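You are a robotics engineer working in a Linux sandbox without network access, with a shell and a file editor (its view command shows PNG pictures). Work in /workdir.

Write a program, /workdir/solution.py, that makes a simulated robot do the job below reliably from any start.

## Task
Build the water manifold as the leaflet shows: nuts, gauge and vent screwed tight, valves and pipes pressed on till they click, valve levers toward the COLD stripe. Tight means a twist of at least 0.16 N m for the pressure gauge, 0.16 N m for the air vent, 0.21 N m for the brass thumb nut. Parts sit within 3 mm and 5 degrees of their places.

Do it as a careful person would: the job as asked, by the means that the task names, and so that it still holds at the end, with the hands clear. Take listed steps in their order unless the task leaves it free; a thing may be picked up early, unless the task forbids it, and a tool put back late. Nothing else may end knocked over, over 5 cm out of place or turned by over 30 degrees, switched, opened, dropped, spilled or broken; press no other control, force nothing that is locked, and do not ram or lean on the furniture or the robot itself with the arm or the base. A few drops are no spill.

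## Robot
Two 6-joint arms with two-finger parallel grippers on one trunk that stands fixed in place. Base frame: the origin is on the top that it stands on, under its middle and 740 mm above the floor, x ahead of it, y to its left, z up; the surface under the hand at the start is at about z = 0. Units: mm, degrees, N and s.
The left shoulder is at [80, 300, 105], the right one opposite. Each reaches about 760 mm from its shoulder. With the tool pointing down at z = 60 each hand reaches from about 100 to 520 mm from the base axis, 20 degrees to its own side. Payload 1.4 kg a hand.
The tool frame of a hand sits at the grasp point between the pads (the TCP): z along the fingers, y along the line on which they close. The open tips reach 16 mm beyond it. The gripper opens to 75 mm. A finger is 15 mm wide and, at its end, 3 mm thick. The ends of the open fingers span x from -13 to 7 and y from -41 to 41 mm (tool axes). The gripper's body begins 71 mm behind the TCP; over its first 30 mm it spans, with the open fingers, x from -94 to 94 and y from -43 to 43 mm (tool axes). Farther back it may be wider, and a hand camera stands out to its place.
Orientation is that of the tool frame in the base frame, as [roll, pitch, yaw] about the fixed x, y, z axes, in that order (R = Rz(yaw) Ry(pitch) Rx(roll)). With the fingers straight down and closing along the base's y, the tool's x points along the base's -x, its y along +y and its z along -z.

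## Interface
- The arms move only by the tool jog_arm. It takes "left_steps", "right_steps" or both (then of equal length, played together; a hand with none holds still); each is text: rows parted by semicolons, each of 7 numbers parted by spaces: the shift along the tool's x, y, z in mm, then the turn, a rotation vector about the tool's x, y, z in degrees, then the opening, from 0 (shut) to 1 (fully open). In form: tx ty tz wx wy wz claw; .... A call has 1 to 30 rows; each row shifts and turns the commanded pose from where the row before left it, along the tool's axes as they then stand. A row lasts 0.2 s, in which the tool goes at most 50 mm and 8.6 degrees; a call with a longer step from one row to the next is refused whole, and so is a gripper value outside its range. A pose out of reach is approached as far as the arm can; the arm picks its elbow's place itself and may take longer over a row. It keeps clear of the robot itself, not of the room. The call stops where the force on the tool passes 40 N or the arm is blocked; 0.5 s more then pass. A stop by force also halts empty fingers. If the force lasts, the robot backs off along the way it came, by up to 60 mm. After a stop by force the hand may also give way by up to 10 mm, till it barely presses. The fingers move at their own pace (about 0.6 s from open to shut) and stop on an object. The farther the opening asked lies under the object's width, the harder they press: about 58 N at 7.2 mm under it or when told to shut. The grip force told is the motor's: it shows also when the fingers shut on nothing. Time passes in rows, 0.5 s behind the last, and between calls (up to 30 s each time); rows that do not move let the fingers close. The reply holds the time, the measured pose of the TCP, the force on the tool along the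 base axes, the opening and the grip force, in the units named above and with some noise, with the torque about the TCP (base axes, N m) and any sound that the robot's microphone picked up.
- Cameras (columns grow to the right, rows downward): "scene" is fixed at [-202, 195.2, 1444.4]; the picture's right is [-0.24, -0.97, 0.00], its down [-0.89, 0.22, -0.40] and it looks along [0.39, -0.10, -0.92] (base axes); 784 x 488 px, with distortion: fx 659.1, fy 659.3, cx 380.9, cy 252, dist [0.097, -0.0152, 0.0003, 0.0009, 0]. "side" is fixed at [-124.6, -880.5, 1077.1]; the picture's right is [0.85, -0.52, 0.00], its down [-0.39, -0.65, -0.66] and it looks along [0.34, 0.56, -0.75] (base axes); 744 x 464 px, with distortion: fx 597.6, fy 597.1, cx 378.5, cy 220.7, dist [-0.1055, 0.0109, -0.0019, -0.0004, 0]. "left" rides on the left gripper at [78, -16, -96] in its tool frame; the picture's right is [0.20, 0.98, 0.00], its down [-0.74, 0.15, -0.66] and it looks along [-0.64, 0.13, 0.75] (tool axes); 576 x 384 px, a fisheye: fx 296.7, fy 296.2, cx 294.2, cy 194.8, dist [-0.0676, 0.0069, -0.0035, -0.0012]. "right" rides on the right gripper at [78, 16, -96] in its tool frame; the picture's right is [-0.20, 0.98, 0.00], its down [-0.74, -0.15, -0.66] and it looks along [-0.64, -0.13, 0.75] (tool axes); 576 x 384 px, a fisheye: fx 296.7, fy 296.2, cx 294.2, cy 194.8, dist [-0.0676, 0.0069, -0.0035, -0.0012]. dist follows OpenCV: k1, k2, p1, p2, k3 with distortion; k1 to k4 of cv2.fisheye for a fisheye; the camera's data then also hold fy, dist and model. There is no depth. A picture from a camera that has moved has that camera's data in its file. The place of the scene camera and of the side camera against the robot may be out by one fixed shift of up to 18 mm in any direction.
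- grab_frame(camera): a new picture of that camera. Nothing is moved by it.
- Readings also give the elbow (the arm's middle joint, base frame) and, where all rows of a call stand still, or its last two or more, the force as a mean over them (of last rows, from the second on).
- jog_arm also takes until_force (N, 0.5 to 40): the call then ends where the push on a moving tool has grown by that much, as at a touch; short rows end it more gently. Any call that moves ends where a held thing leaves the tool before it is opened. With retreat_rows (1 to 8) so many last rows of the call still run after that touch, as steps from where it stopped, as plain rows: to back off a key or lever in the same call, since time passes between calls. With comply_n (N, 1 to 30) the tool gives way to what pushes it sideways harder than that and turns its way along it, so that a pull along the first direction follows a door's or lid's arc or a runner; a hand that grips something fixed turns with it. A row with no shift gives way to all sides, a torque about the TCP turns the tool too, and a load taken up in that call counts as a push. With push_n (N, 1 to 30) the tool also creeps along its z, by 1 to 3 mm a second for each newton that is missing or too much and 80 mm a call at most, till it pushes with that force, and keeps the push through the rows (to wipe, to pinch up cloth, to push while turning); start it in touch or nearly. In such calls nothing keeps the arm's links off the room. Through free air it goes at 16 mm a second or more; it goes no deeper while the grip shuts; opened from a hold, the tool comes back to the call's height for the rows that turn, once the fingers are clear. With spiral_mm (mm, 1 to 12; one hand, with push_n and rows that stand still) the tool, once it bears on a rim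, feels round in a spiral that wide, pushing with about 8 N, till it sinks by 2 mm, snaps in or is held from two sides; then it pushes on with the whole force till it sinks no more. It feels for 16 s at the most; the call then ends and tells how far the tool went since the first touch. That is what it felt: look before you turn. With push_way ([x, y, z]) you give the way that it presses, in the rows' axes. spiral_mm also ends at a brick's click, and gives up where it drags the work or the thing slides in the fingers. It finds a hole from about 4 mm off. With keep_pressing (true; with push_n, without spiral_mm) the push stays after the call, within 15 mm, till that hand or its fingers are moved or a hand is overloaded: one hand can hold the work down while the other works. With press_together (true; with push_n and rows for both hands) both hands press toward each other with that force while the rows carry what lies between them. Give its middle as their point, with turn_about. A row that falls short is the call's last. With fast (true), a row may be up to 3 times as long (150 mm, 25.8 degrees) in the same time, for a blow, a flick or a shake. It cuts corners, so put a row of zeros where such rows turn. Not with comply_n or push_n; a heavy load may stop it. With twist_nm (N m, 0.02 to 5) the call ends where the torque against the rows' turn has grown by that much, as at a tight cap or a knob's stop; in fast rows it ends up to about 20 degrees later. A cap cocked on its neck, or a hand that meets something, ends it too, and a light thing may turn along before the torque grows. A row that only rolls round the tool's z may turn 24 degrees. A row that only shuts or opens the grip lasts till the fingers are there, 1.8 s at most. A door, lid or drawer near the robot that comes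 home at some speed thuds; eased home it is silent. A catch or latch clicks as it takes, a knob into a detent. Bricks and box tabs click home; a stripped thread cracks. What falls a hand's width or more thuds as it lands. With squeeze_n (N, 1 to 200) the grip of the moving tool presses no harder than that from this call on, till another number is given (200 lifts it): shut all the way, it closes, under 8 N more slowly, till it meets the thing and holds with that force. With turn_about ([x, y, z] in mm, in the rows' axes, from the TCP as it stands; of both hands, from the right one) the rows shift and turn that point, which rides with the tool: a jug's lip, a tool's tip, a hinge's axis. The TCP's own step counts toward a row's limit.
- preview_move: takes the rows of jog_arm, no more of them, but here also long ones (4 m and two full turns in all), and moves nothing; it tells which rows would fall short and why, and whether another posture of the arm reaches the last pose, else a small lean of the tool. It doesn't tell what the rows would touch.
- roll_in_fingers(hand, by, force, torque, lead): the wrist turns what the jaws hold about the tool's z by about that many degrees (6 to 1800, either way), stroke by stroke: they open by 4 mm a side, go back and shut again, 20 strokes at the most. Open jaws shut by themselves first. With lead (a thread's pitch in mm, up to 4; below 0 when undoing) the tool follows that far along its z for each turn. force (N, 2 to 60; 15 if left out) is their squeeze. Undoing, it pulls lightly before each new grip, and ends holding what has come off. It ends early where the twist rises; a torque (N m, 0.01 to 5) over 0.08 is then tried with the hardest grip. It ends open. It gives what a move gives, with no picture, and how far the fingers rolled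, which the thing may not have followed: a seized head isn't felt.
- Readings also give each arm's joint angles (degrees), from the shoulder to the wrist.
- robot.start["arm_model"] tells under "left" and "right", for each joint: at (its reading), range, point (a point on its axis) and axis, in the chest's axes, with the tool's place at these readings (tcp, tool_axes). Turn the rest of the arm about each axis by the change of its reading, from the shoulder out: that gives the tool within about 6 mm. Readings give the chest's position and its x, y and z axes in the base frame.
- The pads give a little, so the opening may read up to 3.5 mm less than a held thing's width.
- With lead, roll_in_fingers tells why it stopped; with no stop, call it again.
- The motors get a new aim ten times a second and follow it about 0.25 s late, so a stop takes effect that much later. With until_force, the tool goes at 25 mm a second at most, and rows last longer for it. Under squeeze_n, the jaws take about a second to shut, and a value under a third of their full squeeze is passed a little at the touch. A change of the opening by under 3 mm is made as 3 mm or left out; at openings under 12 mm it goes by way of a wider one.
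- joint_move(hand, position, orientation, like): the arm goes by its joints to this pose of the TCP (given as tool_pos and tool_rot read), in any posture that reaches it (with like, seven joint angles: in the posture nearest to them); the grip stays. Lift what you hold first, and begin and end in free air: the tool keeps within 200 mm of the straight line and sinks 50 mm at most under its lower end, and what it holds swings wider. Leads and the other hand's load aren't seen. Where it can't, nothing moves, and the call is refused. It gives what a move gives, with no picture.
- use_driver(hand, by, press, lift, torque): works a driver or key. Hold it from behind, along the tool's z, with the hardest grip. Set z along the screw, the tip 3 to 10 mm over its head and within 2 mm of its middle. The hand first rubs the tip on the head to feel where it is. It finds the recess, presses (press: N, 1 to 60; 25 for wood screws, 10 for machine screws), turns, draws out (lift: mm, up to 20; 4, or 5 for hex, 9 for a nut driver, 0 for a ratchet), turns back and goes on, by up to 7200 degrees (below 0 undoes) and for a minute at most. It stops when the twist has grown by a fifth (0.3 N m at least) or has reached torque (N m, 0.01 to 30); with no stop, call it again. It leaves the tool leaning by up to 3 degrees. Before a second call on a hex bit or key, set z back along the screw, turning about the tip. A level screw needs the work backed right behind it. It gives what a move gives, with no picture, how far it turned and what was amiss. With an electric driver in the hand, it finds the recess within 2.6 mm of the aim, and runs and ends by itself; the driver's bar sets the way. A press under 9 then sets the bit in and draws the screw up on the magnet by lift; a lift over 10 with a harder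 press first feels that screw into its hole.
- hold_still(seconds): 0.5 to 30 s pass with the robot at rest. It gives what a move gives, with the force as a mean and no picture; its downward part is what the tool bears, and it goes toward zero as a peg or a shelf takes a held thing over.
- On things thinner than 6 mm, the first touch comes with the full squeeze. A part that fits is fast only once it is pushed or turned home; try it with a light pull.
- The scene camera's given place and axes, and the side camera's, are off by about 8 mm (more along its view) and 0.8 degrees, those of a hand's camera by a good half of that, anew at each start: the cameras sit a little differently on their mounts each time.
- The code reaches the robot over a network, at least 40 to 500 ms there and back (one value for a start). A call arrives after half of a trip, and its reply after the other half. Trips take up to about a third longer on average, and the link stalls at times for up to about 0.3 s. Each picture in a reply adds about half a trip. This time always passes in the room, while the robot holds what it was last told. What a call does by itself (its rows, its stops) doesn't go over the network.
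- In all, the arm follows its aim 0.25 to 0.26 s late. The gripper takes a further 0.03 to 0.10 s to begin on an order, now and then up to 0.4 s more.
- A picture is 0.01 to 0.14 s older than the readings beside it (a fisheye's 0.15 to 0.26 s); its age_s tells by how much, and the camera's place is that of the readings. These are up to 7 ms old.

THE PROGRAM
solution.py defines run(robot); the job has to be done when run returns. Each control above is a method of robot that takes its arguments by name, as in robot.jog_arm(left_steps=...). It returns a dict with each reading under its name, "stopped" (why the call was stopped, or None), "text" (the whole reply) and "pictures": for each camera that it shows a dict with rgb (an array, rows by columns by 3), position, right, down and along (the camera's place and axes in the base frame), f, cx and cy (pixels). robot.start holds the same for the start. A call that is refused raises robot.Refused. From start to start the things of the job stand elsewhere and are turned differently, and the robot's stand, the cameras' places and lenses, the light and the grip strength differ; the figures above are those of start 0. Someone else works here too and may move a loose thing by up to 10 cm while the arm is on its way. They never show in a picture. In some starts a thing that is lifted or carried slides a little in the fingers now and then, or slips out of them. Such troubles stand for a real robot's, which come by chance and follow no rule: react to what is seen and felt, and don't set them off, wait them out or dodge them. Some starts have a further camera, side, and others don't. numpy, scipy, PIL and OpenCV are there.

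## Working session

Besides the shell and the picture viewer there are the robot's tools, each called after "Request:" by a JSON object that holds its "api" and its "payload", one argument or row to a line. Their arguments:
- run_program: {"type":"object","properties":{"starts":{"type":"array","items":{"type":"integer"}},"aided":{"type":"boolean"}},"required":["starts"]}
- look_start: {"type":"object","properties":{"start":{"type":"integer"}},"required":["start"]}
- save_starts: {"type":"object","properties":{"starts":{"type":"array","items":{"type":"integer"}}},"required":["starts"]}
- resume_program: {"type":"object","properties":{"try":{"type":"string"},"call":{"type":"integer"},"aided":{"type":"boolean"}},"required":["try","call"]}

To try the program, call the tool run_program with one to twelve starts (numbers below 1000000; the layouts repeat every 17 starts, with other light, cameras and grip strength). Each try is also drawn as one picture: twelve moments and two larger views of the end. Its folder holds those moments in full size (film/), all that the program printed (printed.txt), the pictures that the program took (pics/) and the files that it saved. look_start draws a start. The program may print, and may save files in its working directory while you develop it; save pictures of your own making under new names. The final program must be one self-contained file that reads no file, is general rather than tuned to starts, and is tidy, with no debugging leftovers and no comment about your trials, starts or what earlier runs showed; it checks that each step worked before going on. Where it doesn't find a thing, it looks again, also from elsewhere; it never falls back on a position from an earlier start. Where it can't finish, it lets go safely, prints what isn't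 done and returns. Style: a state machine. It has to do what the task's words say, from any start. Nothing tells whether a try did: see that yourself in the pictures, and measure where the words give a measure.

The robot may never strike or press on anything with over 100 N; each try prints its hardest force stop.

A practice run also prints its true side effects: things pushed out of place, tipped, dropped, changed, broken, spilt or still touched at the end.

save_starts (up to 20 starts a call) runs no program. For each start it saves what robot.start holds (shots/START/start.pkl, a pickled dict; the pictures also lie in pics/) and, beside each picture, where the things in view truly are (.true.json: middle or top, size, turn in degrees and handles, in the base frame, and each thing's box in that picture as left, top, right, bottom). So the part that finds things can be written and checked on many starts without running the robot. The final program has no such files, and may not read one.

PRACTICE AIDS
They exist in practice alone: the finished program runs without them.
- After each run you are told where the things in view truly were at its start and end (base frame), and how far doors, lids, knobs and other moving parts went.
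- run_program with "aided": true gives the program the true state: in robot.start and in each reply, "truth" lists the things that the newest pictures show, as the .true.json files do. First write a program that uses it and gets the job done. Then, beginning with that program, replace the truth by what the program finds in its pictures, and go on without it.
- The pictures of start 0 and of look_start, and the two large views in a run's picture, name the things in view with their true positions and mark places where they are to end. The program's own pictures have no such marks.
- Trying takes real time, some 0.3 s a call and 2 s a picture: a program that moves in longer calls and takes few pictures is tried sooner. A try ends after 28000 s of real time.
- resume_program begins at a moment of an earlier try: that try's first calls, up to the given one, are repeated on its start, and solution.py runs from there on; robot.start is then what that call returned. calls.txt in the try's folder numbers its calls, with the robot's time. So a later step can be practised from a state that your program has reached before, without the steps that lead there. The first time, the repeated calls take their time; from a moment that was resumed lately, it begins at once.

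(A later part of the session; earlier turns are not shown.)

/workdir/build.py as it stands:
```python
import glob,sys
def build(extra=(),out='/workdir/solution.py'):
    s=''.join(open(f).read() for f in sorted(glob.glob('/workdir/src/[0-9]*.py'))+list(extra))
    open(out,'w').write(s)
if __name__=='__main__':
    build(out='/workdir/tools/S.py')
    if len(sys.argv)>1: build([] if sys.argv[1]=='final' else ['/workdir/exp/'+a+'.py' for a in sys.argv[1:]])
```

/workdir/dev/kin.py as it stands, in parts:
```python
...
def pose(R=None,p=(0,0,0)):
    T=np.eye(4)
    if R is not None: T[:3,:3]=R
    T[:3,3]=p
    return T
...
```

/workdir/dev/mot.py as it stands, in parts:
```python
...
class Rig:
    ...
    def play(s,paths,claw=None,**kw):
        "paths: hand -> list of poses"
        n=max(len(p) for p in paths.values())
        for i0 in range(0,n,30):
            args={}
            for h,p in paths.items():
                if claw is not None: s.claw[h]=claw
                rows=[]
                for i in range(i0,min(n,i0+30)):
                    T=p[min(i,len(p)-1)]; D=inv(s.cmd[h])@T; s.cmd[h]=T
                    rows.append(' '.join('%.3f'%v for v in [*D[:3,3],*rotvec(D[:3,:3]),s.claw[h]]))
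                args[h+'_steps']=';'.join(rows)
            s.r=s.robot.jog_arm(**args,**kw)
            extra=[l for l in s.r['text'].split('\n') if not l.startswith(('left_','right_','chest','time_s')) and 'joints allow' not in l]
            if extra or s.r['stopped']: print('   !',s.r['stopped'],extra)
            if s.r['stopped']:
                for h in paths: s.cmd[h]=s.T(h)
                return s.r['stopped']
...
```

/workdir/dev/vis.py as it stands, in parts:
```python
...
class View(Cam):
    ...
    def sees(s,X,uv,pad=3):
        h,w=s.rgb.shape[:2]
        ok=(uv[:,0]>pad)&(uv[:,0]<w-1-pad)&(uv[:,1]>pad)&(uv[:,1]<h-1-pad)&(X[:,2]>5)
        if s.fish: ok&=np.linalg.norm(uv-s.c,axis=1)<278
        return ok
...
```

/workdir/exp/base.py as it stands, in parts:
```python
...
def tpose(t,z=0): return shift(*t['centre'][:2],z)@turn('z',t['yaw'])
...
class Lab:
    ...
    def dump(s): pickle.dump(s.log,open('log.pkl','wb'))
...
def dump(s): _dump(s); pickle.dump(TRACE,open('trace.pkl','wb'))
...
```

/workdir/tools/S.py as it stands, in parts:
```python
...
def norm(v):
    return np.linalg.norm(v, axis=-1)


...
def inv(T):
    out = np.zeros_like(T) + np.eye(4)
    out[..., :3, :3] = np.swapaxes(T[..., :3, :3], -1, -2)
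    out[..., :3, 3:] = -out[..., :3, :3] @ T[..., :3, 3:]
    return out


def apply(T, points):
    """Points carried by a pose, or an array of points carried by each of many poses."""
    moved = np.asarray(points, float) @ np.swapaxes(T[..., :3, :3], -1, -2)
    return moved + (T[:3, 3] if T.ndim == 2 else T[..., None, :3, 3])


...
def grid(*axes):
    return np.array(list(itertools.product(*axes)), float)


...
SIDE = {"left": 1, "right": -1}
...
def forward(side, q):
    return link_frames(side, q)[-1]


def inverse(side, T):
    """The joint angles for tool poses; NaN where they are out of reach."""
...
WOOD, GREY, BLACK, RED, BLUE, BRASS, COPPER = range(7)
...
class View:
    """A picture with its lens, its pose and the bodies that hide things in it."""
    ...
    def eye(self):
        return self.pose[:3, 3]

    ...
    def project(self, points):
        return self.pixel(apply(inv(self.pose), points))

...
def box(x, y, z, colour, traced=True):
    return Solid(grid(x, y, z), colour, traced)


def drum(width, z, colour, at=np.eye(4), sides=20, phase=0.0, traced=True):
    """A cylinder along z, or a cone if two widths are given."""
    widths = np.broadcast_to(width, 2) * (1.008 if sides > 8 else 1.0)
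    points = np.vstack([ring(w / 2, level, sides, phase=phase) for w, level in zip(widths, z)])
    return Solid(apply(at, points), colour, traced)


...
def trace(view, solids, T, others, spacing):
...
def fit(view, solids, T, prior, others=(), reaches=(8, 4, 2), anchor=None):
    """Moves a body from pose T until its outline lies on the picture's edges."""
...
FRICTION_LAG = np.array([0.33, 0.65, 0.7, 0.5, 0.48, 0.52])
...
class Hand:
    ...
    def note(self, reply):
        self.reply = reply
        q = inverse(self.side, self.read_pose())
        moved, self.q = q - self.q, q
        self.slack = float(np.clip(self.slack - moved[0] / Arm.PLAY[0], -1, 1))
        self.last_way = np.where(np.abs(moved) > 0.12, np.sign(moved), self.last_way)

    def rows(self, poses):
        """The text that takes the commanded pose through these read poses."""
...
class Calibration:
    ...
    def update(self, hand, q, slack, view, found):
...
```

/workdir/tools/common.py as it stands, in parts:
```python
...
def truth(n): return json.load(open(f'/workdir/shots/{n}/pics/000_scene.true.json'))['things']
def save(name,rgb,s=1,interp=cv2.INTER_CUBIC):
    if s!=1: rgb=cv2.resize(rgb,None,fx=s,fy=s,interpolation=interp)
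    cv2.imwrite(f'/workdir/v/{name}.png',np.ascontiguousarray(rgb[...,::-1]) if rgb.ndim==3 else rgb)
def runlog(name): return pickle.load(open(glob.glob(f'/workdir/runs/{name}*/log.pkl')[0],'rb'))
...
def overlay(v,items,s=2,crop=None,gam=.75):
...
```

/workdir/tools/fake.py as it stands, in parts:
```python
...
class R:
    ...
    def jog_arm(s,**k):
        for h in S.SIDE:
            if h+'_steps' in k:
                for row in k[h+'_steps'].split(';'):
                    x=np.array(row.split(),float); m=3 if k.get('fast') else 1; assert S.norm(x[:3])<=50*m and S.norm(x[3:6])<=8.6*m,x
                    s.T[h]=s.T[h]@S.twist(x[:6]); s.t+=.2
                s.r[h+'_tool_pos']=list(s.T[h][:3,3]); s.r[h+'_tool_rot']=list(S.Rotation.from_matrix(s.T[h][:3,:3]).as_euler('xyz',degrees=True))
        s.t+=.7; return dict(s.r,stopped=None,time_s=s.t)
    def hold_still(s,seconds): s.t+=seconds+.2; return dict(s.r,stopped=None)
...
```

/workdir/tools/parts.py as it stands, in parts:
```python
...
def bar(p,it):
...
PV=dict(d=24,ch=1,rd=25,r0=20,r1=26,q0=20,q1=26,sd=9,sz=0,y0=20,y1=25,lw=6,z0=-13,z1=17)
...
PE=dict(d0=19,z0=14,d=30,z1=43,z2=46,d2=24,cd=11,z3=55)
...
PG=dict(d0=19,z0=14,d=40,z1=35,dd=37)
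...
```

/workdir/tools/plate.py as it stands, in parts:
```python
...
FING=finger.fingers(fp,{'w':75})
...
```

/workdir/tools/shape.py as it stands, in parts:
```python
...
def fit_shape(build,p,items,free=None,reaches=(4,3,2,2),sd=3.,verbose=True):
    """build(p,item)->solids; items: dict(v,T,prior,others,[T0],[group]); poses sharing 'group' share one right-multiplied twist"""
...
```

```bash
cd /workdir/tools && cat > tr.py <<'E'
import pickle,glob,sys,numpy as np,cv2
from S import *
np.set_printoptions(precision=2,suppress=True,linewidth=190)
def load(n,f='trace'): return pickle.load(open(glob.glob(f'/workdir/runs/{n}')[0]+f'/{f}.pkl','rb'))
def extra(e): return [l for l in (e['text'] or '').split('\n') if l and not l.startswith(('left_','right_','chest','time_s')) and 'joints allow' not in l]
def save(name,rgb): cv2.imwrite(f'/workdir/v/{name}.png',np.ascontiguousarray(rgb[...,::-1]))
def sheet(name,ims,cols=2,s=1.0,labels=None):
    ims=[cv2.resize(i,None,fx=s,fy=s,interpolation=cv2.INTER_CUBIC if s>1 else cv2.INTER_AREA) for i in ims]
    H=max(i.shape[0] for i in ims); W=max(i.shape[1] for i in ims); out=np.zeros((-(-len(ims)//cols)*H,cols*W,3),np.uint8)
    for k,i in enumerate(ims):
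        y,x=k//cols*H,k%cols*W; out[y:y+i.shape[0],x:x+i.shape[1]]=i
        if labels is not None:
            for c,w in(((0,0,0),3),((255,255,0),1)): cv2.putText(out,str(labels[k]),(x+3,y+14),0,.45,c,w)
    save(name,out)
def gam(im): return (255*(im/255.)**.75).astype(np.uint8)
def over(v,bodies,s=2,crop=None,others=()):
    im=cv2.resize(gam(v.rgb),None,fx=s,fy=s,interpolation=cv2.INTER_CUBIC)
    for solids,T in bodies:
        o=trace(v,solids,T,others,2.)
        for p in v.project(apply(T,o.points)):
            x,y=((p+.5)*s-.5).round().astype(int); im[max(y-(s>2),0):y+1,max(x-(s>2),0):x+1]=(0,255,0)
    return im if crop is None else im[max(0,int(crop[1]*s)):int(crop[3]*s),max(0,int(crop[0]*s)):int(crop[2]*s)]
E
python - <<'E'
from tr import *
for s in (0,12,15):
    T=load('008_start%d'%s); prev=None
    for i,e in enumerate(T):
        d=inverse(SIDE[e['hand']],e['aim'])-e['q']; x=extra(e)
        if (np.abs(d).max()>2.6 or x) and (prev is None or i>prev+3): prev=i; print(s,i,e['hand'],e['t'],e['q'].round(0),d.round(1),e['r']['tool_pos'],e['r']['wrist_force'],[l[:150] for l in x])
E
```

```text
0 0 left 3.1 [  8. -50. 101. -11.  95.  -6.] [-8.  -0.4 -0.1  0.2 -4.9  5.9] [217.2, 298.8, 631.4] [1.2, 0.7, -0.2] []
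0 36 left 57.9 [ -6. -50. 100. -10.  87.   4.] [ 6.3 -0.8 -0.7 -0.1  3.3 -4.1] [218.2, 305.1, 632.8] [1.6, -0.8, 0.2] []
0 99 right 145.1 [ 9. 14. 93. 49. 76. -6.] [ 0.2  3.5  2.5  1.8 -0.1 -0.2] [439.7, -203.1, 112.0] [0.6, -0.9, 13.4] []
0 103 right 148.4 [ 9. 15. 92. 50. 76. -6.] [-0.3  3.   3.   3.1  1.3 -0.1] [441.2, -204.0, 111.6] [1.6, 0.9, 12.2] []
12 0 left 2.9 [ -8. -50. 100. -10.  85.   6.] [ 7.9 -0.3  0.3 -0.2  5.1 -6. ] [214.3, 303.9, 633.2] [0.7, -1.5, 2.3] []
12 36 left 57.8 [-47.  25. 118.  36.  41.  83.] [-0.   1.4  0.4 -0.2 -0.4  0.5] [393.9, 434.3, 37.8] [-0.3, -0.8, -0.1] ['stops so far: 1, the hardest at 40 N', 'stopped in row 7 (left hand): the force on the tool passed its limit at 40 N (the readings are from after the stop); the commanded pose is now the mea']
12 40 left 63.2 [-25.  15. 105.  39.  76.   4.] [-0.1 -0.6  0.4  0.3  0.2  0.6] [415.8, 417.2, 57.0] [4.9, 3.2, 1.1] ['stops so far: 1, the hardest at 40 N']
12 44 left 66.6 [-25.  15. 105.  39.  76.   4.] [-0.2  0.6  0.4 -0.5  0.2 -0.4] [415.5, 418.3, 55.0] [0.0, 0.6, 1.9] ['stops so far: 1, the hardest at 40 N']
12 48 right 76.3 [ 50.  19.  81.  67.  89. 103.] [-0.  -0.1 -0.3  0.8 -0.2  0.4] [295.8, 47.4, 139.7] [-0.7, -2.9, -1.2] ['stops so far: 1, the hardest at 40 N']
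12 52 right 82.2 [19. 28. 92. 63. 40. 41.] [-0.3  0.2 -0.9  0.9 -0.5 -0.4] [340.4, -51.4, 110.0] [-4.8, 0.2, -1.4] ['stops so far: 1, the hardest at 40 N']
12 56 right 88.4 [ 33.  25.  79.  71.  66. 103.] [ 0.2 -1.4 -0.4  0.3  0.8  0.5] [343.1, 15.5, 136.3] [-0.8, -0.6, -1.9] ['stops so far: 1, the hardest at 40 N']
12 60 right 96.6 [-29. -12. 130.  59.  89. -14.] [-0.5  0.1 -0.7 -0.4 -0.6 -0.8] [212.2, -395.8, 59.6] [-2.0, 1.0, -0.9] ['stops so far: 1, the hardest at 40 N']
12 64 right 100.5 [-30. -12. 129.  59.  89. -14.] [-0.8 -0.1 -0.7 -0.2 -0.7 -0.9] [213.6, -399.1, 60.0] [-1.6, 1.7, -2.0] ['stops so far: 1, the hardest at 40 N']
12 68 right 105.2 [-15. -23. 137.  63.  89. -74.] [-0.4 -0.5  0.1  0.3 -0.4 -1. ] [207.3, -381.0, 60.9] [1.4, -1.9, 2.2] ['stops so far: 1, the hardest at 40 N']
12 72 right 113.3 [  9. -12. 132.  40. 106. -15.] [-0.3  0.3  0.2 -0.4  0.4 -0.6] [312.8, -314.2, 62.2] [-0.9, -0.8, -0.7] ['stops so far: 1, the hardest at 40 N']
12 76 right 117.3 [  9. -12. 132.  40. 106. -16.] [-0.2 -0.8  0.3 -0.4 -0.4 -0.6] [314.0, -316.5, 62.6] [3.2, 0.3, 1.4] ['stops so far: 1, the hardest at 40 N']
12 80 right 122.0 [  4.  -2. 121.  58.  89. -79.] [-0.7  0.  -0.6  0.4 -0.4 -0.7] [321.8, -322.8, 60.6] [-1.0, 0.2, -0.1] ['stops so far: 1, the hardest at 40 N']
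12 84 right 130.2 [-1. 12. 99. 47. 74.  8.] [-0.6  0.3 -0.8  0.  -0.6 -0.7] [432.9, -256.4, 100.0] [-4.0, 1.5, -1.0] ['stops so far: 1, the hardest at 40 N']
12 88 right 134.1 [-2. 11. 99. 47. 74.  7.] [-0.1  0.3  0.3  0.2  0.3 -0.6] [434.6, -258.3, 105.3] [2.2, -1.7, 1.0] ['stops so far: 1, the hardest at 40 N']
12 92 right 139.6 [  17.    4.  109.   51.   90. -111.] [-0.3  0.   0.1  0.7  0.2 -0.5] [424.8, -231.5, 101.0] [0.0, -1.9, 1.2] ['stops so far: 1, the hardest at 40 N']
15 1 right 6.1 [ -5. -50. 100. -10.  87.   4.] [ 4.9 -0.2  0.3 -0.6  3.3 -4.1] [214.9, -302.3, 632.3] [-1.1, -1.1, 3.3] []
15 60 left 116.0 [  5. -50. 100.  -9.  93.  -4.] [-4.9 -0.5 -0.3 -1.1 -2.7  3.5] [215.8, 297.9, 632.6] [0.4, 0.5, -3.0] []
15 71 right 140.7 [ 29.  25. 113.  73. 126. -36.] [-0.7  3.9  0.3 -0.7 -0.8 -0.6] [300.8, -301.9, 52.8] [-5.6, 1.4, 12.9] []
15 99 right 188.7 [11. 14. 93. 48. 76. -4.] [ 0.2  4.   1.8  1.8 -0.3  0. ] [442.7, -186.5, 115.5] [-1.9, -1.0, 11.2] []
15 103 right 192.8 [11. 15. 91. 49. 76. -3.] [-0.1  2.8  2.2  2.1  0.2  0.4] [443.6, -183.7, 115.4] [2.6, 0.3, 11.4] []
```

View /workdir/runs/008_start15/film.png

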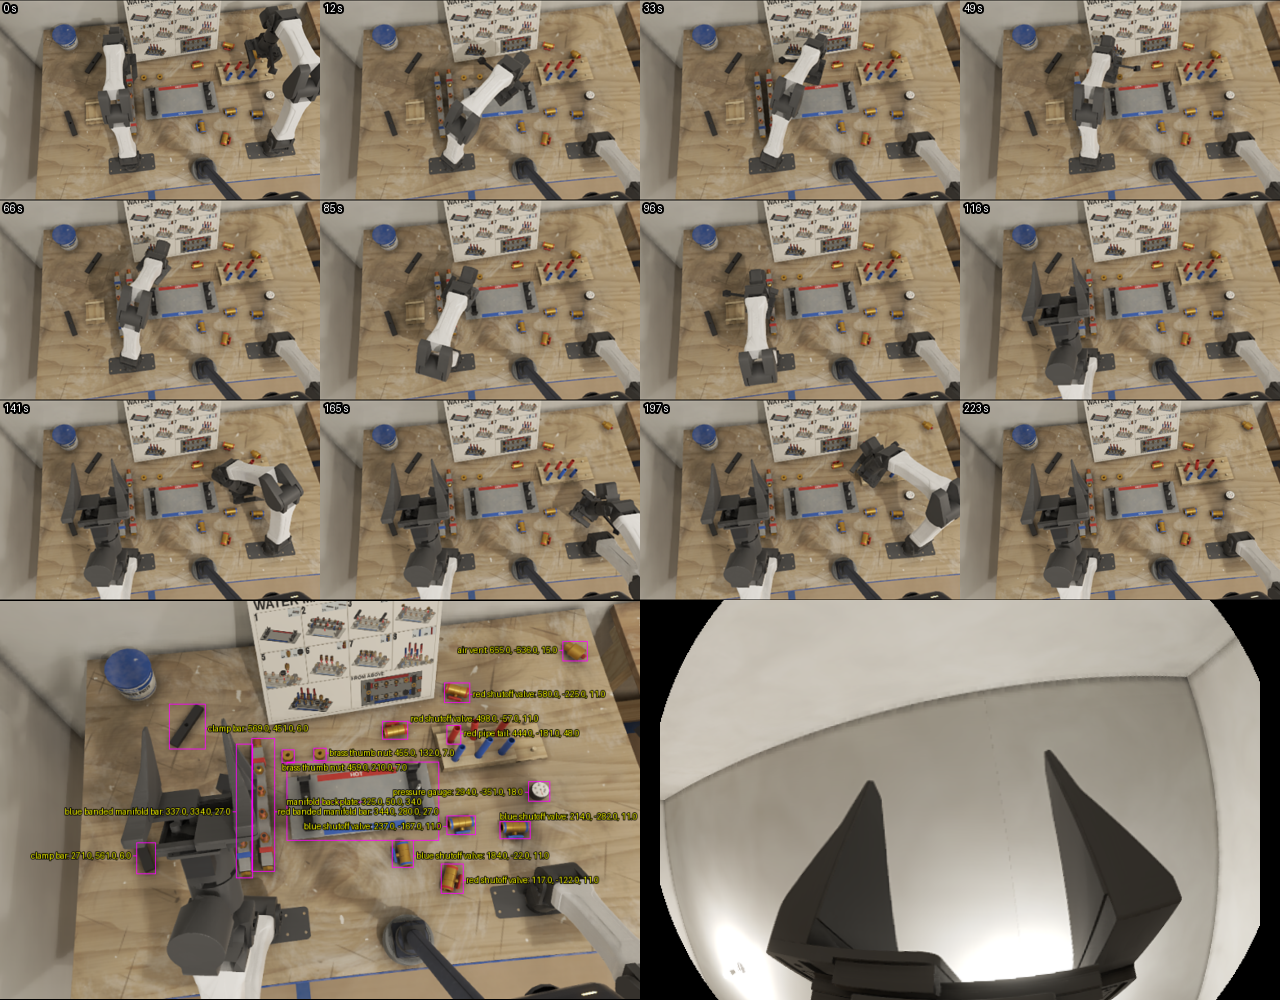

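```bash
cd /workdir/tools && python - <<'E'
from tr import *
for s,rng in ((15,range(14,23)),(15,range(27,36)),(12,range(59,68)),(0,range(52,61))):
    T=load('008_start%d'%s); print()
    for i in rng:
        e,p=T[i],T[i-1]; sd=SIDE[e['hand']]; a=inverse(sd,e['aim'])
        print(i,'%.1f'%e['t'],'daim',a-inverse(sd,p['aim']),'dq',e['q']-p['q'],'lead',a-e['q'])
import matplotlib; matplotlib.use('Agg'); import matplotlib.pyplot as plt
fig,ax=plt.subplots(2,3,figsize=(15,8))
for s in (0,12,15):
    T=load('008_start%d'%s)
    for p,e in zip(T,T[1:]):
        if p['hand']!=e['hand']: continue
        sd=SIDE[e['hand']]; dq=e['q']-p['q']; l=inverse(sd,e['aim'])-e['q']
        if np.abs(dq).max()<4 and np.abs(l).max()<2.5:
            for j in range(6): ax.flat[j].plot(dq[j],l[j],'.',c={0:'r',12:'g',15:'b'}[s],marker='o' if sd>0 else 'x',ms=4)
for a in ax.flat: a.grid()
plt.tight_layout(); plt.savefig('../v/a.png',dpi=80)
E
```

```text
14 36.7 daim [  3.41 -12.81  22.25 -28.35  14.95  61.34] dq [  3.09 -11.17  21.07 -28.14  14.89  60.89] lead [ 0.16 -0.98  0.6  -0.47  0.37  0.21]
15 38.0 daim [0. 0. 0. 0. 0. 0.] dq [ 0.02 -0.09  0.11 -0.02  0.01  0.02] lead [ 0.14 -0.89  0.49 -0.45  0.36  0.19]
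16 39.6 daim [ 0.   -0.44 -0.   -0.1   0.   -1.06] dq [ 0.01 -0.65  0.48 -0.39 -0.03 -0.67] lead [ 0.13 -0.68  0.   -0.17  0.39 -0.2 ]
17 40.6 daim [ 0.    1.32 -1.67  1.13  0.    1.38] dq [ 0.    0.13 -0.97  0.63  0.19  0.83] lead [ 0.12  0.5  -0.7   0.33  0.2   0.36]
18 41.7 daim [ 0.    0.08  1.67 -1.2  -0.95 -1.21] dq [ 0.   -0.01  0.29 -0.29 -0.43 -0.46] lead [ 0.12  0.58  0.68 -0.58 -0.33 -0.39]
19 42.8 daim [-0.   -1.57 -2.98  3.31  1.1   1.01] dq [ 0.03 -0.08 -1.56  2.53  0.34  0.44] lead [ 0.1  -0.9  -0.74  0.21  0.43  0.18]
20 43.8 daim [ 0.    0.    2.29 -2.6   0.   -1.19] dq [-0.05  0.03  0.68 -1.64  0.   -0.82] lead [ 0.14 -0.93  0.87 -0.75  0.43 -0.2 ]
21 44.9 daim [ 0.    1.39  1.07 -0.94  0.    1.4 ] dq [ 0.    0.01  1.77 -1.46  0.11  1.  ] lead [ 0.14  0.45  0.18 -0.23  0.31  0.19]
22 47.8 daim [-18.01  -1.37   0.3    8.27 -16.95 104.11] dq [-17.64  -1.88   0.29   7.85 -16.31 104.19] lead [-0.22  0.96  0.19  0.19 -0.33  0.12]

27 59.4 daim [0. 0. 0. 0. 0. 0.] dq [-0.02 -0.06  0.09 -0.12 -0.04 -0.01] lead [ 0.28  1.   -0.92 -0.4   0.51  0.48]
28 61.0 daim [ 0.39  0.55 -0.92 -0.4   0.51  0.48] dq [ 0.52  0.94 -1.18 -0.31  0.88  0.57] lead [ 0.14  0.61 -0.67 -0.49  0.14  0.4 ]
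29 62.0 daim [-0.67 -1.49  1.45 -0.09 -1.18 -0.97] dq [-0.28 -0.28  0.63 -0.43 -0.77 -0.4 ] lead [-0.25 -0.61  0.15 -0.15 -0.27 -0.18]
30 63.1 daim [-0.09 -0.11 -1.57  1.19  1.22  1.2 ] dq [-0.13  0.01 -0.73  0.8   0.5   0.73] lead [-0.2  -0.73 -0.69  0.24  0.44  0.29]
31 64.1 daim [-0.   -0.74 -1.59  2.1  -0.92 -1.32] dq [ 0.   -0.94 -1.36  1.53 -0.28 -0.95] lead [-0.2  -0.53 -0.91  0.81 -0.2  -0.08]
32 65.2 daim [ 0.    1.7   2.28 -1.99  0.99  1.41] dq [-0.05  0.35  0.61 -0.72  0.29  0.94] lead [-0.16  0.82  0.76 -0.46  0.51  0.39]
33 66.3 daim [ 0.65  0.47  1.11 -1.27 -0.92 -1.29] dq [ 0.31  0.81  1.27 -1.03 -0.04 -0.69] lead [ 0.18  0.48  0.6  -0.7  -0.37 -0.22]
34 69.0 daim [-12.7    5.87 -14.22  19.94  -4.89  95.51] dq [-12.12   5.96 -13.39  19.27  -4.79  94.93] lead [-0.4   0.39 -0.22 -0.03 -0.47  0.36]
35 70.4 daim [0. 0. 0. 0. 0. 0.] dq [-0.09 -0.07  0.13 -0.16 -0.03 -0.  ] lead [-0.31  0.46 -0.35  0.13 -0.45  0.36]

59 94.1 daim [0. 0. 0. 0. 0. 0.] dq [-0.19 -0.02  0.01  0.01  0.    0.01] lead [-1.48 -1.21  0.68 -0.03 -0.24 -1.13]
60 96.6 daim [ 21.23   7.47  -5.58  -1.89  -0.92 -69.24] dq [ 20.26   6.17  -4.21  -1.56  -0.57 -69.58] lead [-0.51  0.09 -0.68 -0.37 -0.59 -0.79]
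61 97.7 daim [0. 0. 0. 0. 0. 0.] dq [ 0.01  0.02 -0.02 -0.    0.    0.01] lead [-0.53  0.07 -0.67 -0.36 -0.59 -0.8 ]
62 98.8 daim [-1.19 -1.49 -0.18  0.   -0.25 -0.44] dq [-0.82 -0.72 -0.13 -0.29 -0.42 -0.61] lead [-0.89 -0.71 -0.72 -0.08 -0.42 -0.64]
63 99.6 daim [0.   1.44 0.   1.12 0.99 1.05] dq [-0.11  0.33  0.03  0.7   0.72  0.78] lead [-0.79  0.4  -0.75  0.35 -0.15 -0.36]
64 100.5 daim [ 0.    0.   -0.08 -1.28 -1.37 -1.5 ] dq [-0.02  0.5  -0.16 -0.76 -0.78 -1.01] lead [-0.77 -0.1  -0.67 -0.16 -0.74 -0.85]
65 101.5 daim [ 0.   -2.2  -2.26  4.12  1.05  1.28] dq [-0.   -1.44 -2.22  3.46  0.39  0.5 ] lead [-0.77 -0.86 -0.7   0.49 -0.08 -0.07]
66 102.3 daim [ 0.    1.83  2.72 -2.99 -0.98 -0.98] dq [-0.06  0.78  1.72 -2.37 -0.51 -0.46] lead [-0.71  0.19  0.3  -0.12 -0.55 -0.59]
67 103.2 daim [ 0.68  0.3   0.63 -0.88  1.17  1.24] dq [ 0.48  0.3   0.56 -0.61  0.64  0.98] lead [-0.51  0.18  0.37 -0.39 -0.02 -0.32]

52 83.0 daim [ 0.   -1.5  -1.27  0.93  0.14  0.  ] dq [ 0.12 -0.28 -0.32  0.65  0.39  0.04] lead [ 0.05 -0.69 -0.68 -0.15  0.32 -0.32]
53 83.7 daim [-0.74 -0.12  1.43 -1.42 -1.06  0.  ] dq [-0.43 -0.41  0.36 -1.31 -0.67 -0.24] lead [-0.27 -0.4   0.39 -0.26 -0.07 -0.08]
54 84.5 daim [ 0.   -0.53 -3.51  4.61  1.24  1.08] dq [-0.32 -0.95 -2.02  3.91  0.47  0.58] lead [ 0.06  0.02 -1.1   0.44  0.69  0.43]
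55 85.4 daim [ 0.88  2.05  2.37 -3.    0.   -1.27] dq [ 0.49  1.3   0.95 -2.22  0.17 -0.71] lead [ 0.45  0.77  0.32 -0.35  0.52 -0.13]
56 86.2 daim [ 0.08 -0.    0.98 -0.95 -1.04  1.2 ] dq [ 0.28  0.54  0.75 -0.68 -0.28  0.77] lead [ 0.25  0.23  0.55 -0.62 -0.24  0.3 ]
57 88.2 daim [ -9.21   9.75 -13.17  19.02 -17.67 -51.71] dq [ -8.58   9.35 -11.83  18.14 -17.58 -51.06] lead [-0.38  0.64 -0.78  0.26 -0.32 -0.36]
58 89.3 daim [0. 0. 0. 0. 0. 0.] dq [-0.    0.04 -0.11  0.05 -0.1  -0.1 ] lead [-0.37  0.59 -0.67  0.22 -0.22 -0.25]
59 92.0 daim [  8.7   10.   -12.18   2.11  -0.47 130.64] dq [  8.17  10.13 -11.91   1.83  -0.35 130.17] lead [ 0.16  0.46 -0.95  0.5  -0.34  0.21]
60 93.1 daim [0. 0. 0. 0. 0. 0.] dq [ 0.01  0.01 -0.04  0.03  0.    0.01] lead [ 0.16  0.45 -0.91  0.47 -0.34  0.21]Traceback (most recent call last):
  File "<stdin>", line 7, in <module>
ModuleNotFoundError: No module named 'matplotlib'
```

View /workdir/v/a.png

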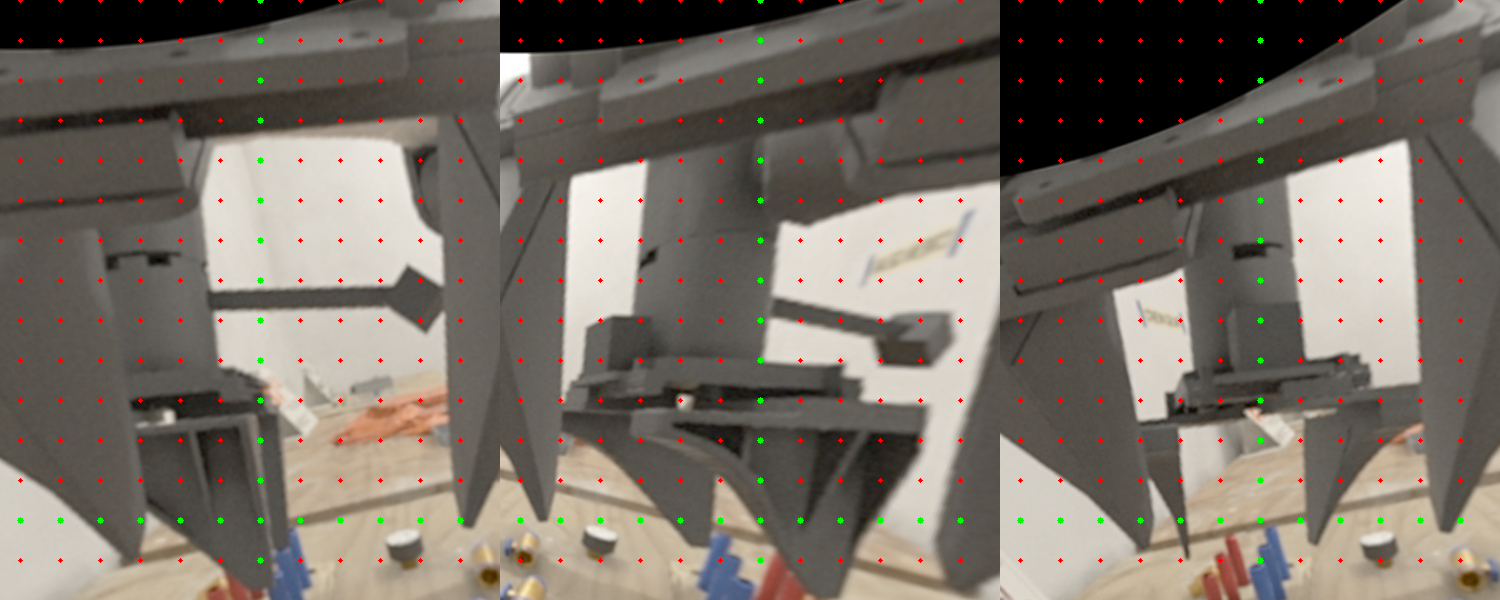

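```bash
cd /workdir && sed -i 's/^PARKED = .*/PARKED = np.array([0.0, -35.0, 95.0, -15.0, 90.0, 0.0])/' src/05_terrain.py && cat > exp/fric.py <<'E'
def run(robot):
    L=Lab(robot); rng=np.random.default_rng(int(L.truth[0]['centre'][0])); R={}
    def both(qs):
        a={h.name+'_steps':h.rows(list(forward(h.side,np.array(q)))) for h,q in zip(L.hands,qs)}
        r=robot.jog_arm(**a)
        for h in L.hands: h.note(r)
    def err(k,i,W):
        for h,w in zip(L.hands,W): R.setdefault(k,{}).setdefault(i,[]).append(np.r_[forward(h.side,h.q)[:3,3]-forward(h.side,w)[:3,3],h.q-w])
    for trial in range(5):
        for name in ('dither','run2','run4','run2s','run1'):
            W=[np.array([10,12,84,70,90,0])+rng.uniform(-1,1,6)*[8,6,3,6,10,40] for h in L.hands]
            both([np.linspace(inverse(h.side,h.aim),w,14)[1:] for h,w in zip(L.hands,W)])
            way=np.array([1,1,1,-1,1,1.]); lead=[way*FRICTION_LAG*(0 if name=='dither' else .75) for h in L.hands]
            for it in range(3):
                if name=='dither': prof=[a*FRICTION_LAG*way for a in (2.4,-2.1,1.8,-1.6,1.4,-1.2,1,-.8,0)]
                else: prof=[-a*FRICTION_LAG*way for a in dict(run2=(4.5,4.5,2,0),run4=(4.5,4.5,3,2,1,.4,0),run2s=(4.5,0),run1=(3.2,3.2,0))[name]]
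                both([[w+l+p for p in prof] for w,l in zip(W,lead)]); err(name,it,W)
                lead=[l+w-h.q for l,w,h in zip(lead,W,L.hands)]
            r=robot.hold_still(seconds=1.0)
            for h in L.hands: h.note(r)
            err(name,3,W)
    for k in R:
        print(k,[np.sqrt((np.array(R[k][i])[:,:3]**2).mean(0)).round(1).tolist() for i in range(4)],'joint mean0',np.array(R[k][0])[:,3:].mean(0),'sd2',np.array(R[k][2])[:,3:].std(0))
    L.dump()
E
python build.py base fric; python tools/fake.py 0 | tail -1
```

```text
robot s 379.9999999999896 cpu 0.25278282165527344
```

Request:
{"api": "run_program", "payload": {
  "starts": [0,12],
  "aided": true
}}

```text
start 0: the program ran to its end; ended at 239 s after 125 calls; force stops 0; side effects: none; picture: runs/009_start0/film.png
truly, at the start (base frame, mm): manifold backplate middle [319.0, 36.0, 34.0], turned -92.0 degrees; red banded manifold bar middle [351.0, 292.0, 27.0], turned 1.0 degrees; blue banded manifold bar middle [465.0, 353.0, 27.0], turned -3.0 degrees; clamp bar middle [350.0, 573.0, 10.0], turned -142.0 degrees; clamp bar middle [462.0, 120.0, 6.0], turned -22.0 degrees; brass thumb nut middle [609.0, 419.0, 7.0], turned -86.0 degrees; brass thumb nut middle [497.0, 91.0, 7.0], turned 31.0 degrees; pressure gauge middle [318.0, -234.0, 18.0], turned -51.0 degrees; air vent middle [337.0, -370.0, 15.0], turned 118.0 degrees; red shutoff valve middle [484.0, 1.0, 11.0], turned 99.0 degrees; red shutoff valve middle [498.0, -78.0, 11.0], turned 36.0 degrees; red shutoff valve middle [543.0, -433.0, 11.0], turned 8.0 degrees; blue shutoff valve middle [246.0, -237.0, 11.0], turned 174.0 degrees; blue shutoff valve middle [137.0, -49.0, 11.0], turned -108.0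 degrees; blue shutoff valve middle [254.0, -477.0, 11.0], turned 13.0 degrees; red pipe tail middle [439.0, -195.0, 48.0], turned -90.0 degrees
truly, at the end (base frame, mm): manifold backplate middle [319.0, 36.0, 34.0], turned -92.0 degrees; red banded manifold bar middle [351.0, 292.0, 27.0], turned 1.0 degrees; blue banded manifold bar middle [465.0, 353.0, 27.0], turned -3.0 degrees; clamp bar middle [350.0, 573.0, 10.0], turned -142.0 degrees; clamp bar middle [462.0, 120.0, 6.0], turned -22.0 degrees; brass thumb nut middle [609.0, 419.0, 7.0], turned -86.0 degrees; brass thumb nut middle [497.0, 91.0, 7.0], turned 31.0 degrees; pressure gauge middle [318.0, -234.0, 18.0], turned -51.0 degrees; air vent middle [337.0, -370.0, 15.0], turned 118.0 degrees; red shutoff valve middle [484.0, 1.0, 11.0], turned 99.0 degrees; red shutoff valve middle [498.0, -78.0, 11.0], turned 36.0 degrees; red shutoff valve middle [543.0, -433.0, 11.0], turned 8.0 degrees; blue shutoff valve middle [246.0, -237.0, 11.0], turned 174.0 degrees; blue shutoff valve middle [137.0, -49.0, 11.0], turned -108.0 degrees; blue shutoff valve middle [254.0, -477.0, 11.0], turned 13.0 degrees; red pipe tail middle [439.0, -195.0, 48.0], turned -90.0 degrees
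dither [[1.2, 0.9, 1.6], [0.8, 0.6, 0.8], [0.6, 0.4, 0.9], [0.6, 0.4, 0.9]] joint mean0 [ 0.14  0.12  0.12 -0.02  0.04  0.03] sd2 [0.07 0.11 0.15 0.15 0.11 0.16]
run2 [[1.2, 0.7, 1.4], [0.8, 0.9, 1.5], [0.8, 1.2, 1.1], [0.9, 1.2, 1.0]] joint mean0 [-0.03 -0.2   0.13 -0.12 -0.01  0.02] sd2 [0.21 0.26 0.22 0.19 0.12 0.2 ]
run4 [[0.9, 0.6, 1.2], [0.5, 0.8, 1.2], [0.5, 0.7, 0.7], [0.5, 0.7, 0.8]] joint mean0 [ 0.01 -0.01  0.07 -0.17 -0.    0.07] sd2 [0.16 0.14 0.26 0.21 0.21 0.19]
run2s [[1.7, 1.0, 2.4], [1.0, 0.7, 1.7], [1.1, 0.9, 2.1], [1.0, 1.0, 2.5]] joint mean0 [-0.04 -0.14 -0.31 -0.03  0.07  0.11] sd2 [0.13 0.31 0.61 0.45 0.2  0.28]
run1 [[1.0, 0.7, 1.8], [0.8, 0.7, 1.2], [0.9, 0.6, 1.2], [0.8, 0.6, 1.3]] joint mean0 [-0.02 -0.24  0.04 -0.23  0.07  0.05] sd2 [0.14 0.21 0.29 0.25 0.17 0.22]

start 12: the program ran to its end; ended at 246 s after 125 calls; force stops 0; side effects: none; picture: runs/009_start12/film.png
truly, at the start (base frame, mm): manifold backplate middle [327.0, 31.0, 34.0], turned -88.0 degrees; red banded manifold bar middle [381.0, 252.0, 27.0], turned 1.0 degrees; blue banded manifold bar middle [395.0, 307.0, 27.0], turned -2.0 degrees; clamp bar middle [212.0, 417.0, 6.0], turned 22.0 degrees; clamp bar middle [531.0, 446.0, 20.0], turned 105.0 degrees; brass thumb nut middle [430.0, 404.0, 7.0], turned -91.0 degrees; brass thumb nut middle [538.0, 452.0, 7.0], turned -101.0 degrees; pressure gauge middle [491.0, -90.0, 18.0], turned -105.0 degrees; air vent middle [520.0, -199.0, 15.0], turned 68.0 degrees; red shutoff valve middle [178.0, -11.0, 11.0], turned 59.0 degrees; red shutoff valve middle [320.0, -335.0, 11.0], turned -65.0 degrees; red shutoff valve middle [605.0, -278.0, 11.0], turned 47.0 degrees; blue shutoff valve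 middle [449.0, -556.0, 11.0], turned 73.0 degrees; blue shutoff valve middle [203.0, -387.0, 11.0], turned 176.0 degrees; blue shutoff valve middle [157.0, -315.0, 11.0], turned 57.0 degrees; red pipe tail middle [439.0, -245.0, 48.0], turned -90.0 degrees
truly, at the end (base frame, mm): manifold backplate middle [327.0, 31.0, 34.0], turned -88.0 degrees; red banded manifold bar middle [381.0, 252.0, 27.0], turned 1.0 degrees; blue banded manifold bar middle [395.0, 307.0, 27.0], turned -2.0 degrees; clamp bar middle [212.0, 417.0, 6.0], turned 22.0 degrees; clamp bar middle [531.0, 446.0, 20.0], turned 105.0 degrees; brass thumb nut middle [430.0, 404.0, 7.0], turned -91.0 degrees; brass thumb nut middle [538.0, 452.0, 7.0], turned -101.0 degrees; pressure gauge middle [491.0, -90.0, 18.0], turned -105.0 degrees; air vent middle [520.0, -199.0, 15.0], turned 68.0 degrees; red shutoff valve middle [178.0, -11.0, 11.0], turned 59.0 degrees; red shutoff valve middle [320.0, -335.0, 11.0], turned -65.0 degrees; red shutoff valve middle [605.0, -278.0, 11.0], turned 47.0 degrees; blue shutoff valve middle [449.0, -556.0, 11.0], turned 73.0 degrees; blue shutoff valve middle [203.0, -387.0, 11.0], turned 176.0 degrees; blue shutoff valve middle [157.0, -315.0, 11.0], turned 57.0 degrees; red pipe tail middle [439.0, -245.0, 48.0], turned -90.0 degrees
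dither [[0.9, 0.8, 1.1], [1.0, 0.6, 0.8], [1.3, 0.7, 1.0], [1.2, 0.7, 1.0]] joint mean0 [ 0.09 -0.01  0.2  -0.05 -0.02  0.05] sd2 [0.09 0.23 0.33 0.15 0.16 0.15]
run2 [[1.0, 0.5, 1.5], [1.0, 0.9, 1.5], [1.3, 1.1, 1.1], [1.3, 1.1, 0.9]] joint mean0 [ 0.02 -0.45  0.35 -0.21  0.02  0.14] sd2 [0.18 0.39 0.43 0.25 0.18 0.3 ]
run4 [[0.6, 0.6, 0.6], [0.7, 0.8, 0.8], [0.8, 0.9, 1.4], [0.8, 0.9, 1.5]] joint mean0 [ 0.05 -0.06  0.1  -0.12 -0.    0.12] sd2 [0.13 0.24 0.5  0.36 0.14 0.2 ]
run2s [[1.1, 1.1, 2.0], [0.7, 0.9, 0.9], [0.7, 0.9, 1.2], [0.8, 0.9, 1.8]] joint mean0 [ 0.07 -0.44  0.18 -0.28  0.1   0.27] sd2 [0.18 0.19 0.44 0.34 0.18 0.21]
run1 [[0.7, 0.9, 2.7], [0.7, 0.6, 1.3], [0.9, 0.9, 1.0], [0.9, 1.0, 1.5]] joint mean0 [-0.02 -0.42  0.05 -0.18  0.14  0.08] sd2 [0.18 0.24 0.33 0.28 0.19 0.21]
```

```bash
cd /workdir/tools
cat > parts2.py <<'E'
from parts import *
import sys
def items_for(key,cands,build,p,prior=(4,4,1.,.6,.6,10),minscore=.3):
    out=[]
    for s in (0,12,15):
        for e in runlog('008_start%d'%s):
            if key not in e['tag'] and not(key=='banded' and e['tag']=='plate'): continue
            v=View(e['pic'],tone=e['tone'],T=e['tool']@e['mount']); v.cls=None; o=[(FING,e['tool'])]
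            for t in e['truth']:
                if key not in t['name'] or t['tilt'] not in (0,90): continue
                c=np.array(t['centre'],float); X=apply(inv(v.T),c[None])
                if not v.sees(X,v.px(X),30)[0] or np.linalg.norm(X)>(300 if key=='banded' else 260): continue
                it=dict(v=v,others=o,col=RED if 'red' in t['name'] else BLUE,t=t); it['key']=it['col']; S=build(p,it); best=None
                for T in cands(t):
                    R=np.kron(np.eye(2),T[:3,:3]); pr=np.sqrt(np.square(R.T)@np.square(prior))
                    r=fit(v,S,T,pr,o,(8,5,3))
                    if best is None or r['score']>best[0]['score']: best=(r,T,pr)
                if best[0]['n']>40 and best[0]['score']>minscore: it.update(T=best[0]['T'],T0=best[1],prior=best[2]); out.append(it)
    print(key,len(out)); return out
def show(name,items,n=8,half=70,s=3,cols=4):
    ims=[]
    for it in items[::max(1,len(items)//n)][:n]:
        c=it['v'].project(apply(it['T'],it['res']['c']['P'])).mean(0); ims.append(overlay(it['v'],[it['res']],s,(c[0]-half,c[1]-half,c[0]+half,c[1]+half)))
    return ims
if __name__=='__main__':
    ims=[]
    def bar2(p,it):
        p=dict(p,il=326-p['cl'],sh=54,l1=p['l0'],a0=p['b0'],a1=p['b1'],ph=30,ph2=30,x0=-1.5*p['dx'],e=15-p['w'])
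        S=bar(p,it); S[0]=box(-p['l0'],p['l0'],-p['w'],p['w'],p['H']-1,p['H'],GREY)
        for i in (1,2): S[i]=box((3-2*i)*p['b0'],(3-2*i)*p['b1'],-15,15,0,p['bh'],it['col'])
        return S+[box(-p['l0'],p['l0'],-p['w'],p['w'],0,p['H']-1,WOOD,False)]+[drum(p['kd'],40,54.2 if i<3 else p['nh']+.2,BLACK,(p['x0']+i*p['dx'],0)) for i in range(4)]
    p=dict(w=12.5,H=25,l0=148,b0=105,b1=117,bh=27,dx=57,hd=23,hh=31,sd=15.5,ch=1.,nd=12,nh=42,cd=24,cl=156,jl=152,id=19,kd=9)
    I=items_for('banded',lambda t:[tpose(t)@pose(None,(-7,0,0))],bar2,p,prior=(3,3,1,.4,.4,1),minscore=.1); fit_shape(bar2,p,I,reaches=(6,5,4,3,3,2,2,2),verbose=False); ims+=show('a',I,4,110,2)
    def vc(t):
        c=np.array(t['centre'],float); B=pose(rz(t['yaw']),c)
        return [pose(rz(t['yaw']+a)@ry(90)@rz(b+k*(25 if b==0 else -25)),(c[0],c[1],12.5))@pose(None,(0,6,0)) for a in(0,90,180,270) for b in(0,180) for k in (1,)]
    p=dict(PV); I=items_for('valve',vc,valve,p,prior=(4,4,1.,8,8,6)); 
    fit_shape(valve,p,I,reaches=(4,4,3,3,2,2,2),verbose=False); ims+=show('a',I)
    for it in I[:14]: T=it['T']; print(it['t']['centre'],it['t']['yaw'],T[:3,3],'axis',T[:3,2],'lever',-T[:3,1])
    p=dict(PE); I=items_for('vent',lambda t:[pose(rz(t['yaw']+a)@ry(90),t['centre'])@pose(None,(0,0,-27.5)) for a in(0,90,180,270)],vent,p,prior=(3,3,.7,3,3,4),minscore=.15); fit_shape(vent,p,I,reaches=(5,4,3,3,2,2),verbose=False); ims+=show('a',I,4)
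    p=dict(PG); I=items_for('gauge',lambda t:[tpose(t)],gauge,p,prior=(3,3,.7,.4,.4,.1),minscore=.1); fit_shape(gauge,p,I,reaches=(5,4,3,3,2,2),verbose=False); ims+=show('a',I,4)
    p=dict(d=28,h=14); I=items_for('nut',lambda t:[tpose(t)] if t['centre'][2]==7 else [],nut,p,prior=(3,3,.7,.4,.4,.1)); fit_shape(nut,p,I,verbose=False)
    sheet('a',ims,4)
E
python parts2.py
```

```text
banded 29
w=12.37(0.02) H=25.86(0.18) l0=145.03(0.16) b0=103.96(0.14) b1=115.60(0.13) bh=28.31(0.20) dx=55.98(0.06) hd=22.58(0.07) hh=32.44(0.25) sd=15.64(0.06) ch=3.46(0.20) nd=9.80(0.75) nh=43.08(0.43) cd=21.81(0.53) cl=154.25(0.18) jl=152.87(0.35) id=17.82(0.21) kd=7.33(0.14)
valve 29
d=23.96(0.08) ch=1.13(0.15) rd=24.72(0.11) r0=20.73(0.28) r1=24.23(0.16) q0=21.07(0.14) q1=25.75(0.17) sd=9.54(0.15) sz=-0.48(0.12) y0=18.56(0.09) y1=23.66(0.08) lw=6.38(0.15) z0=-15.79(0.12) z1=14.92(0.15)
[254.0, -477.0, 11.0] 13.0 [ 248.64 -477.74   13.54] axis [-0.22  0.97 -0.01] lever [ 0.92  0.2  -0.33]
[254.0, -477.0, 11.0] 13.0 [ 244.5  -476.41   13.2 ] axis [ 0.22 -0.97  0.  ] lever [ 0.94  0.21 -0.27]
[254.0, -477.0, 11.0] 13.0 [ 245.14 -479.11   14.48] axis [-0.21  0.98 -0.02] lever [ 0.94  0.2  -0.29]
[246.0, -237.0, 11.0] 174.0 [ 250.68 -236.65   13.52] axis [-0.11 -0.99 -0.  ] lever [-0.96  0.11 -0.27]
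[246.0, -237.0, 11.0] 174.0 [ 248.96 -238.71   12.45] axis [0.1  0.99 0.01] lever [-0.95  0.1  -0.28]
[246.0, -237.0, 11.0] 174.0 [ 252.16 -239.71   13.47] axis [0.1  0.99 0.  ] lever [-0.95  0.1  -0.3 ]
[203.0, -387.0, 11.0] 176.0 [ 208.86 -386.36   13.78] axis [0.08 1.   0.03] lever [-0.96  0.08 -0.27]
[157.0, -315.0, 11.0] 57.0 [ 155.18 -320.58   13.83] axis [-0.84  0.55  0.01] lever [ 0.52  0.81 -0.28]
[203.0, -387.0, 11.0] 176.0 [ 205.77 -387.24   12.79] axis [-0.09 -1.    0.03] lever [-0.92  0.07 -0.39]
[320.0, -335.0, 11.0] -65.0 [ 313.17 -332.58   13.92] axis [-0.92 -0.39 -0.07] lever [ 0.39 -0.82 -0.42]
[203.0, -387.0, 11.0] 176.0 [ 205.18 -388.54   14.38] axis [ 0.07  1.   -0.01] lever [-0.96  0.07 -0.26]
[157.0, -315.0, 11.0] 57.0 [ 152.17 -324.36   14.55] axis [ 0.83 -0.55  0.01] lever [ 0.54  0.8  -0.27]
[320.0, -335.0, 11.0] -65.0 [ 316.72 -328.33   13.41] axis [0.9  0.43 0.03] lever [ 0.42 -0.87 -0.26]
[203.0, -387.0, 11.0] 176.0 [ 212.6  -383.48   15.18] axis [-0.08 -1.    0.  ] lever [-0.96  0.07 -0.28]
vent 3
d0=20.34(0.23) z0=14.87(0.33) d=28.83(0.21) z1=42.69(0.30) z2=43.88(0.37) d2=26.07(1.06) cd=9.93(0.43) z3=53.29(0.43)
gauge 6
d0=21.78(1.68) z0=13.87(0.96) d=38.52(0.34) z1=33.65(0.91) dd=35.69(0.31)
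nut 10
d=26.85(0.14) h=13.05(0.23)
```

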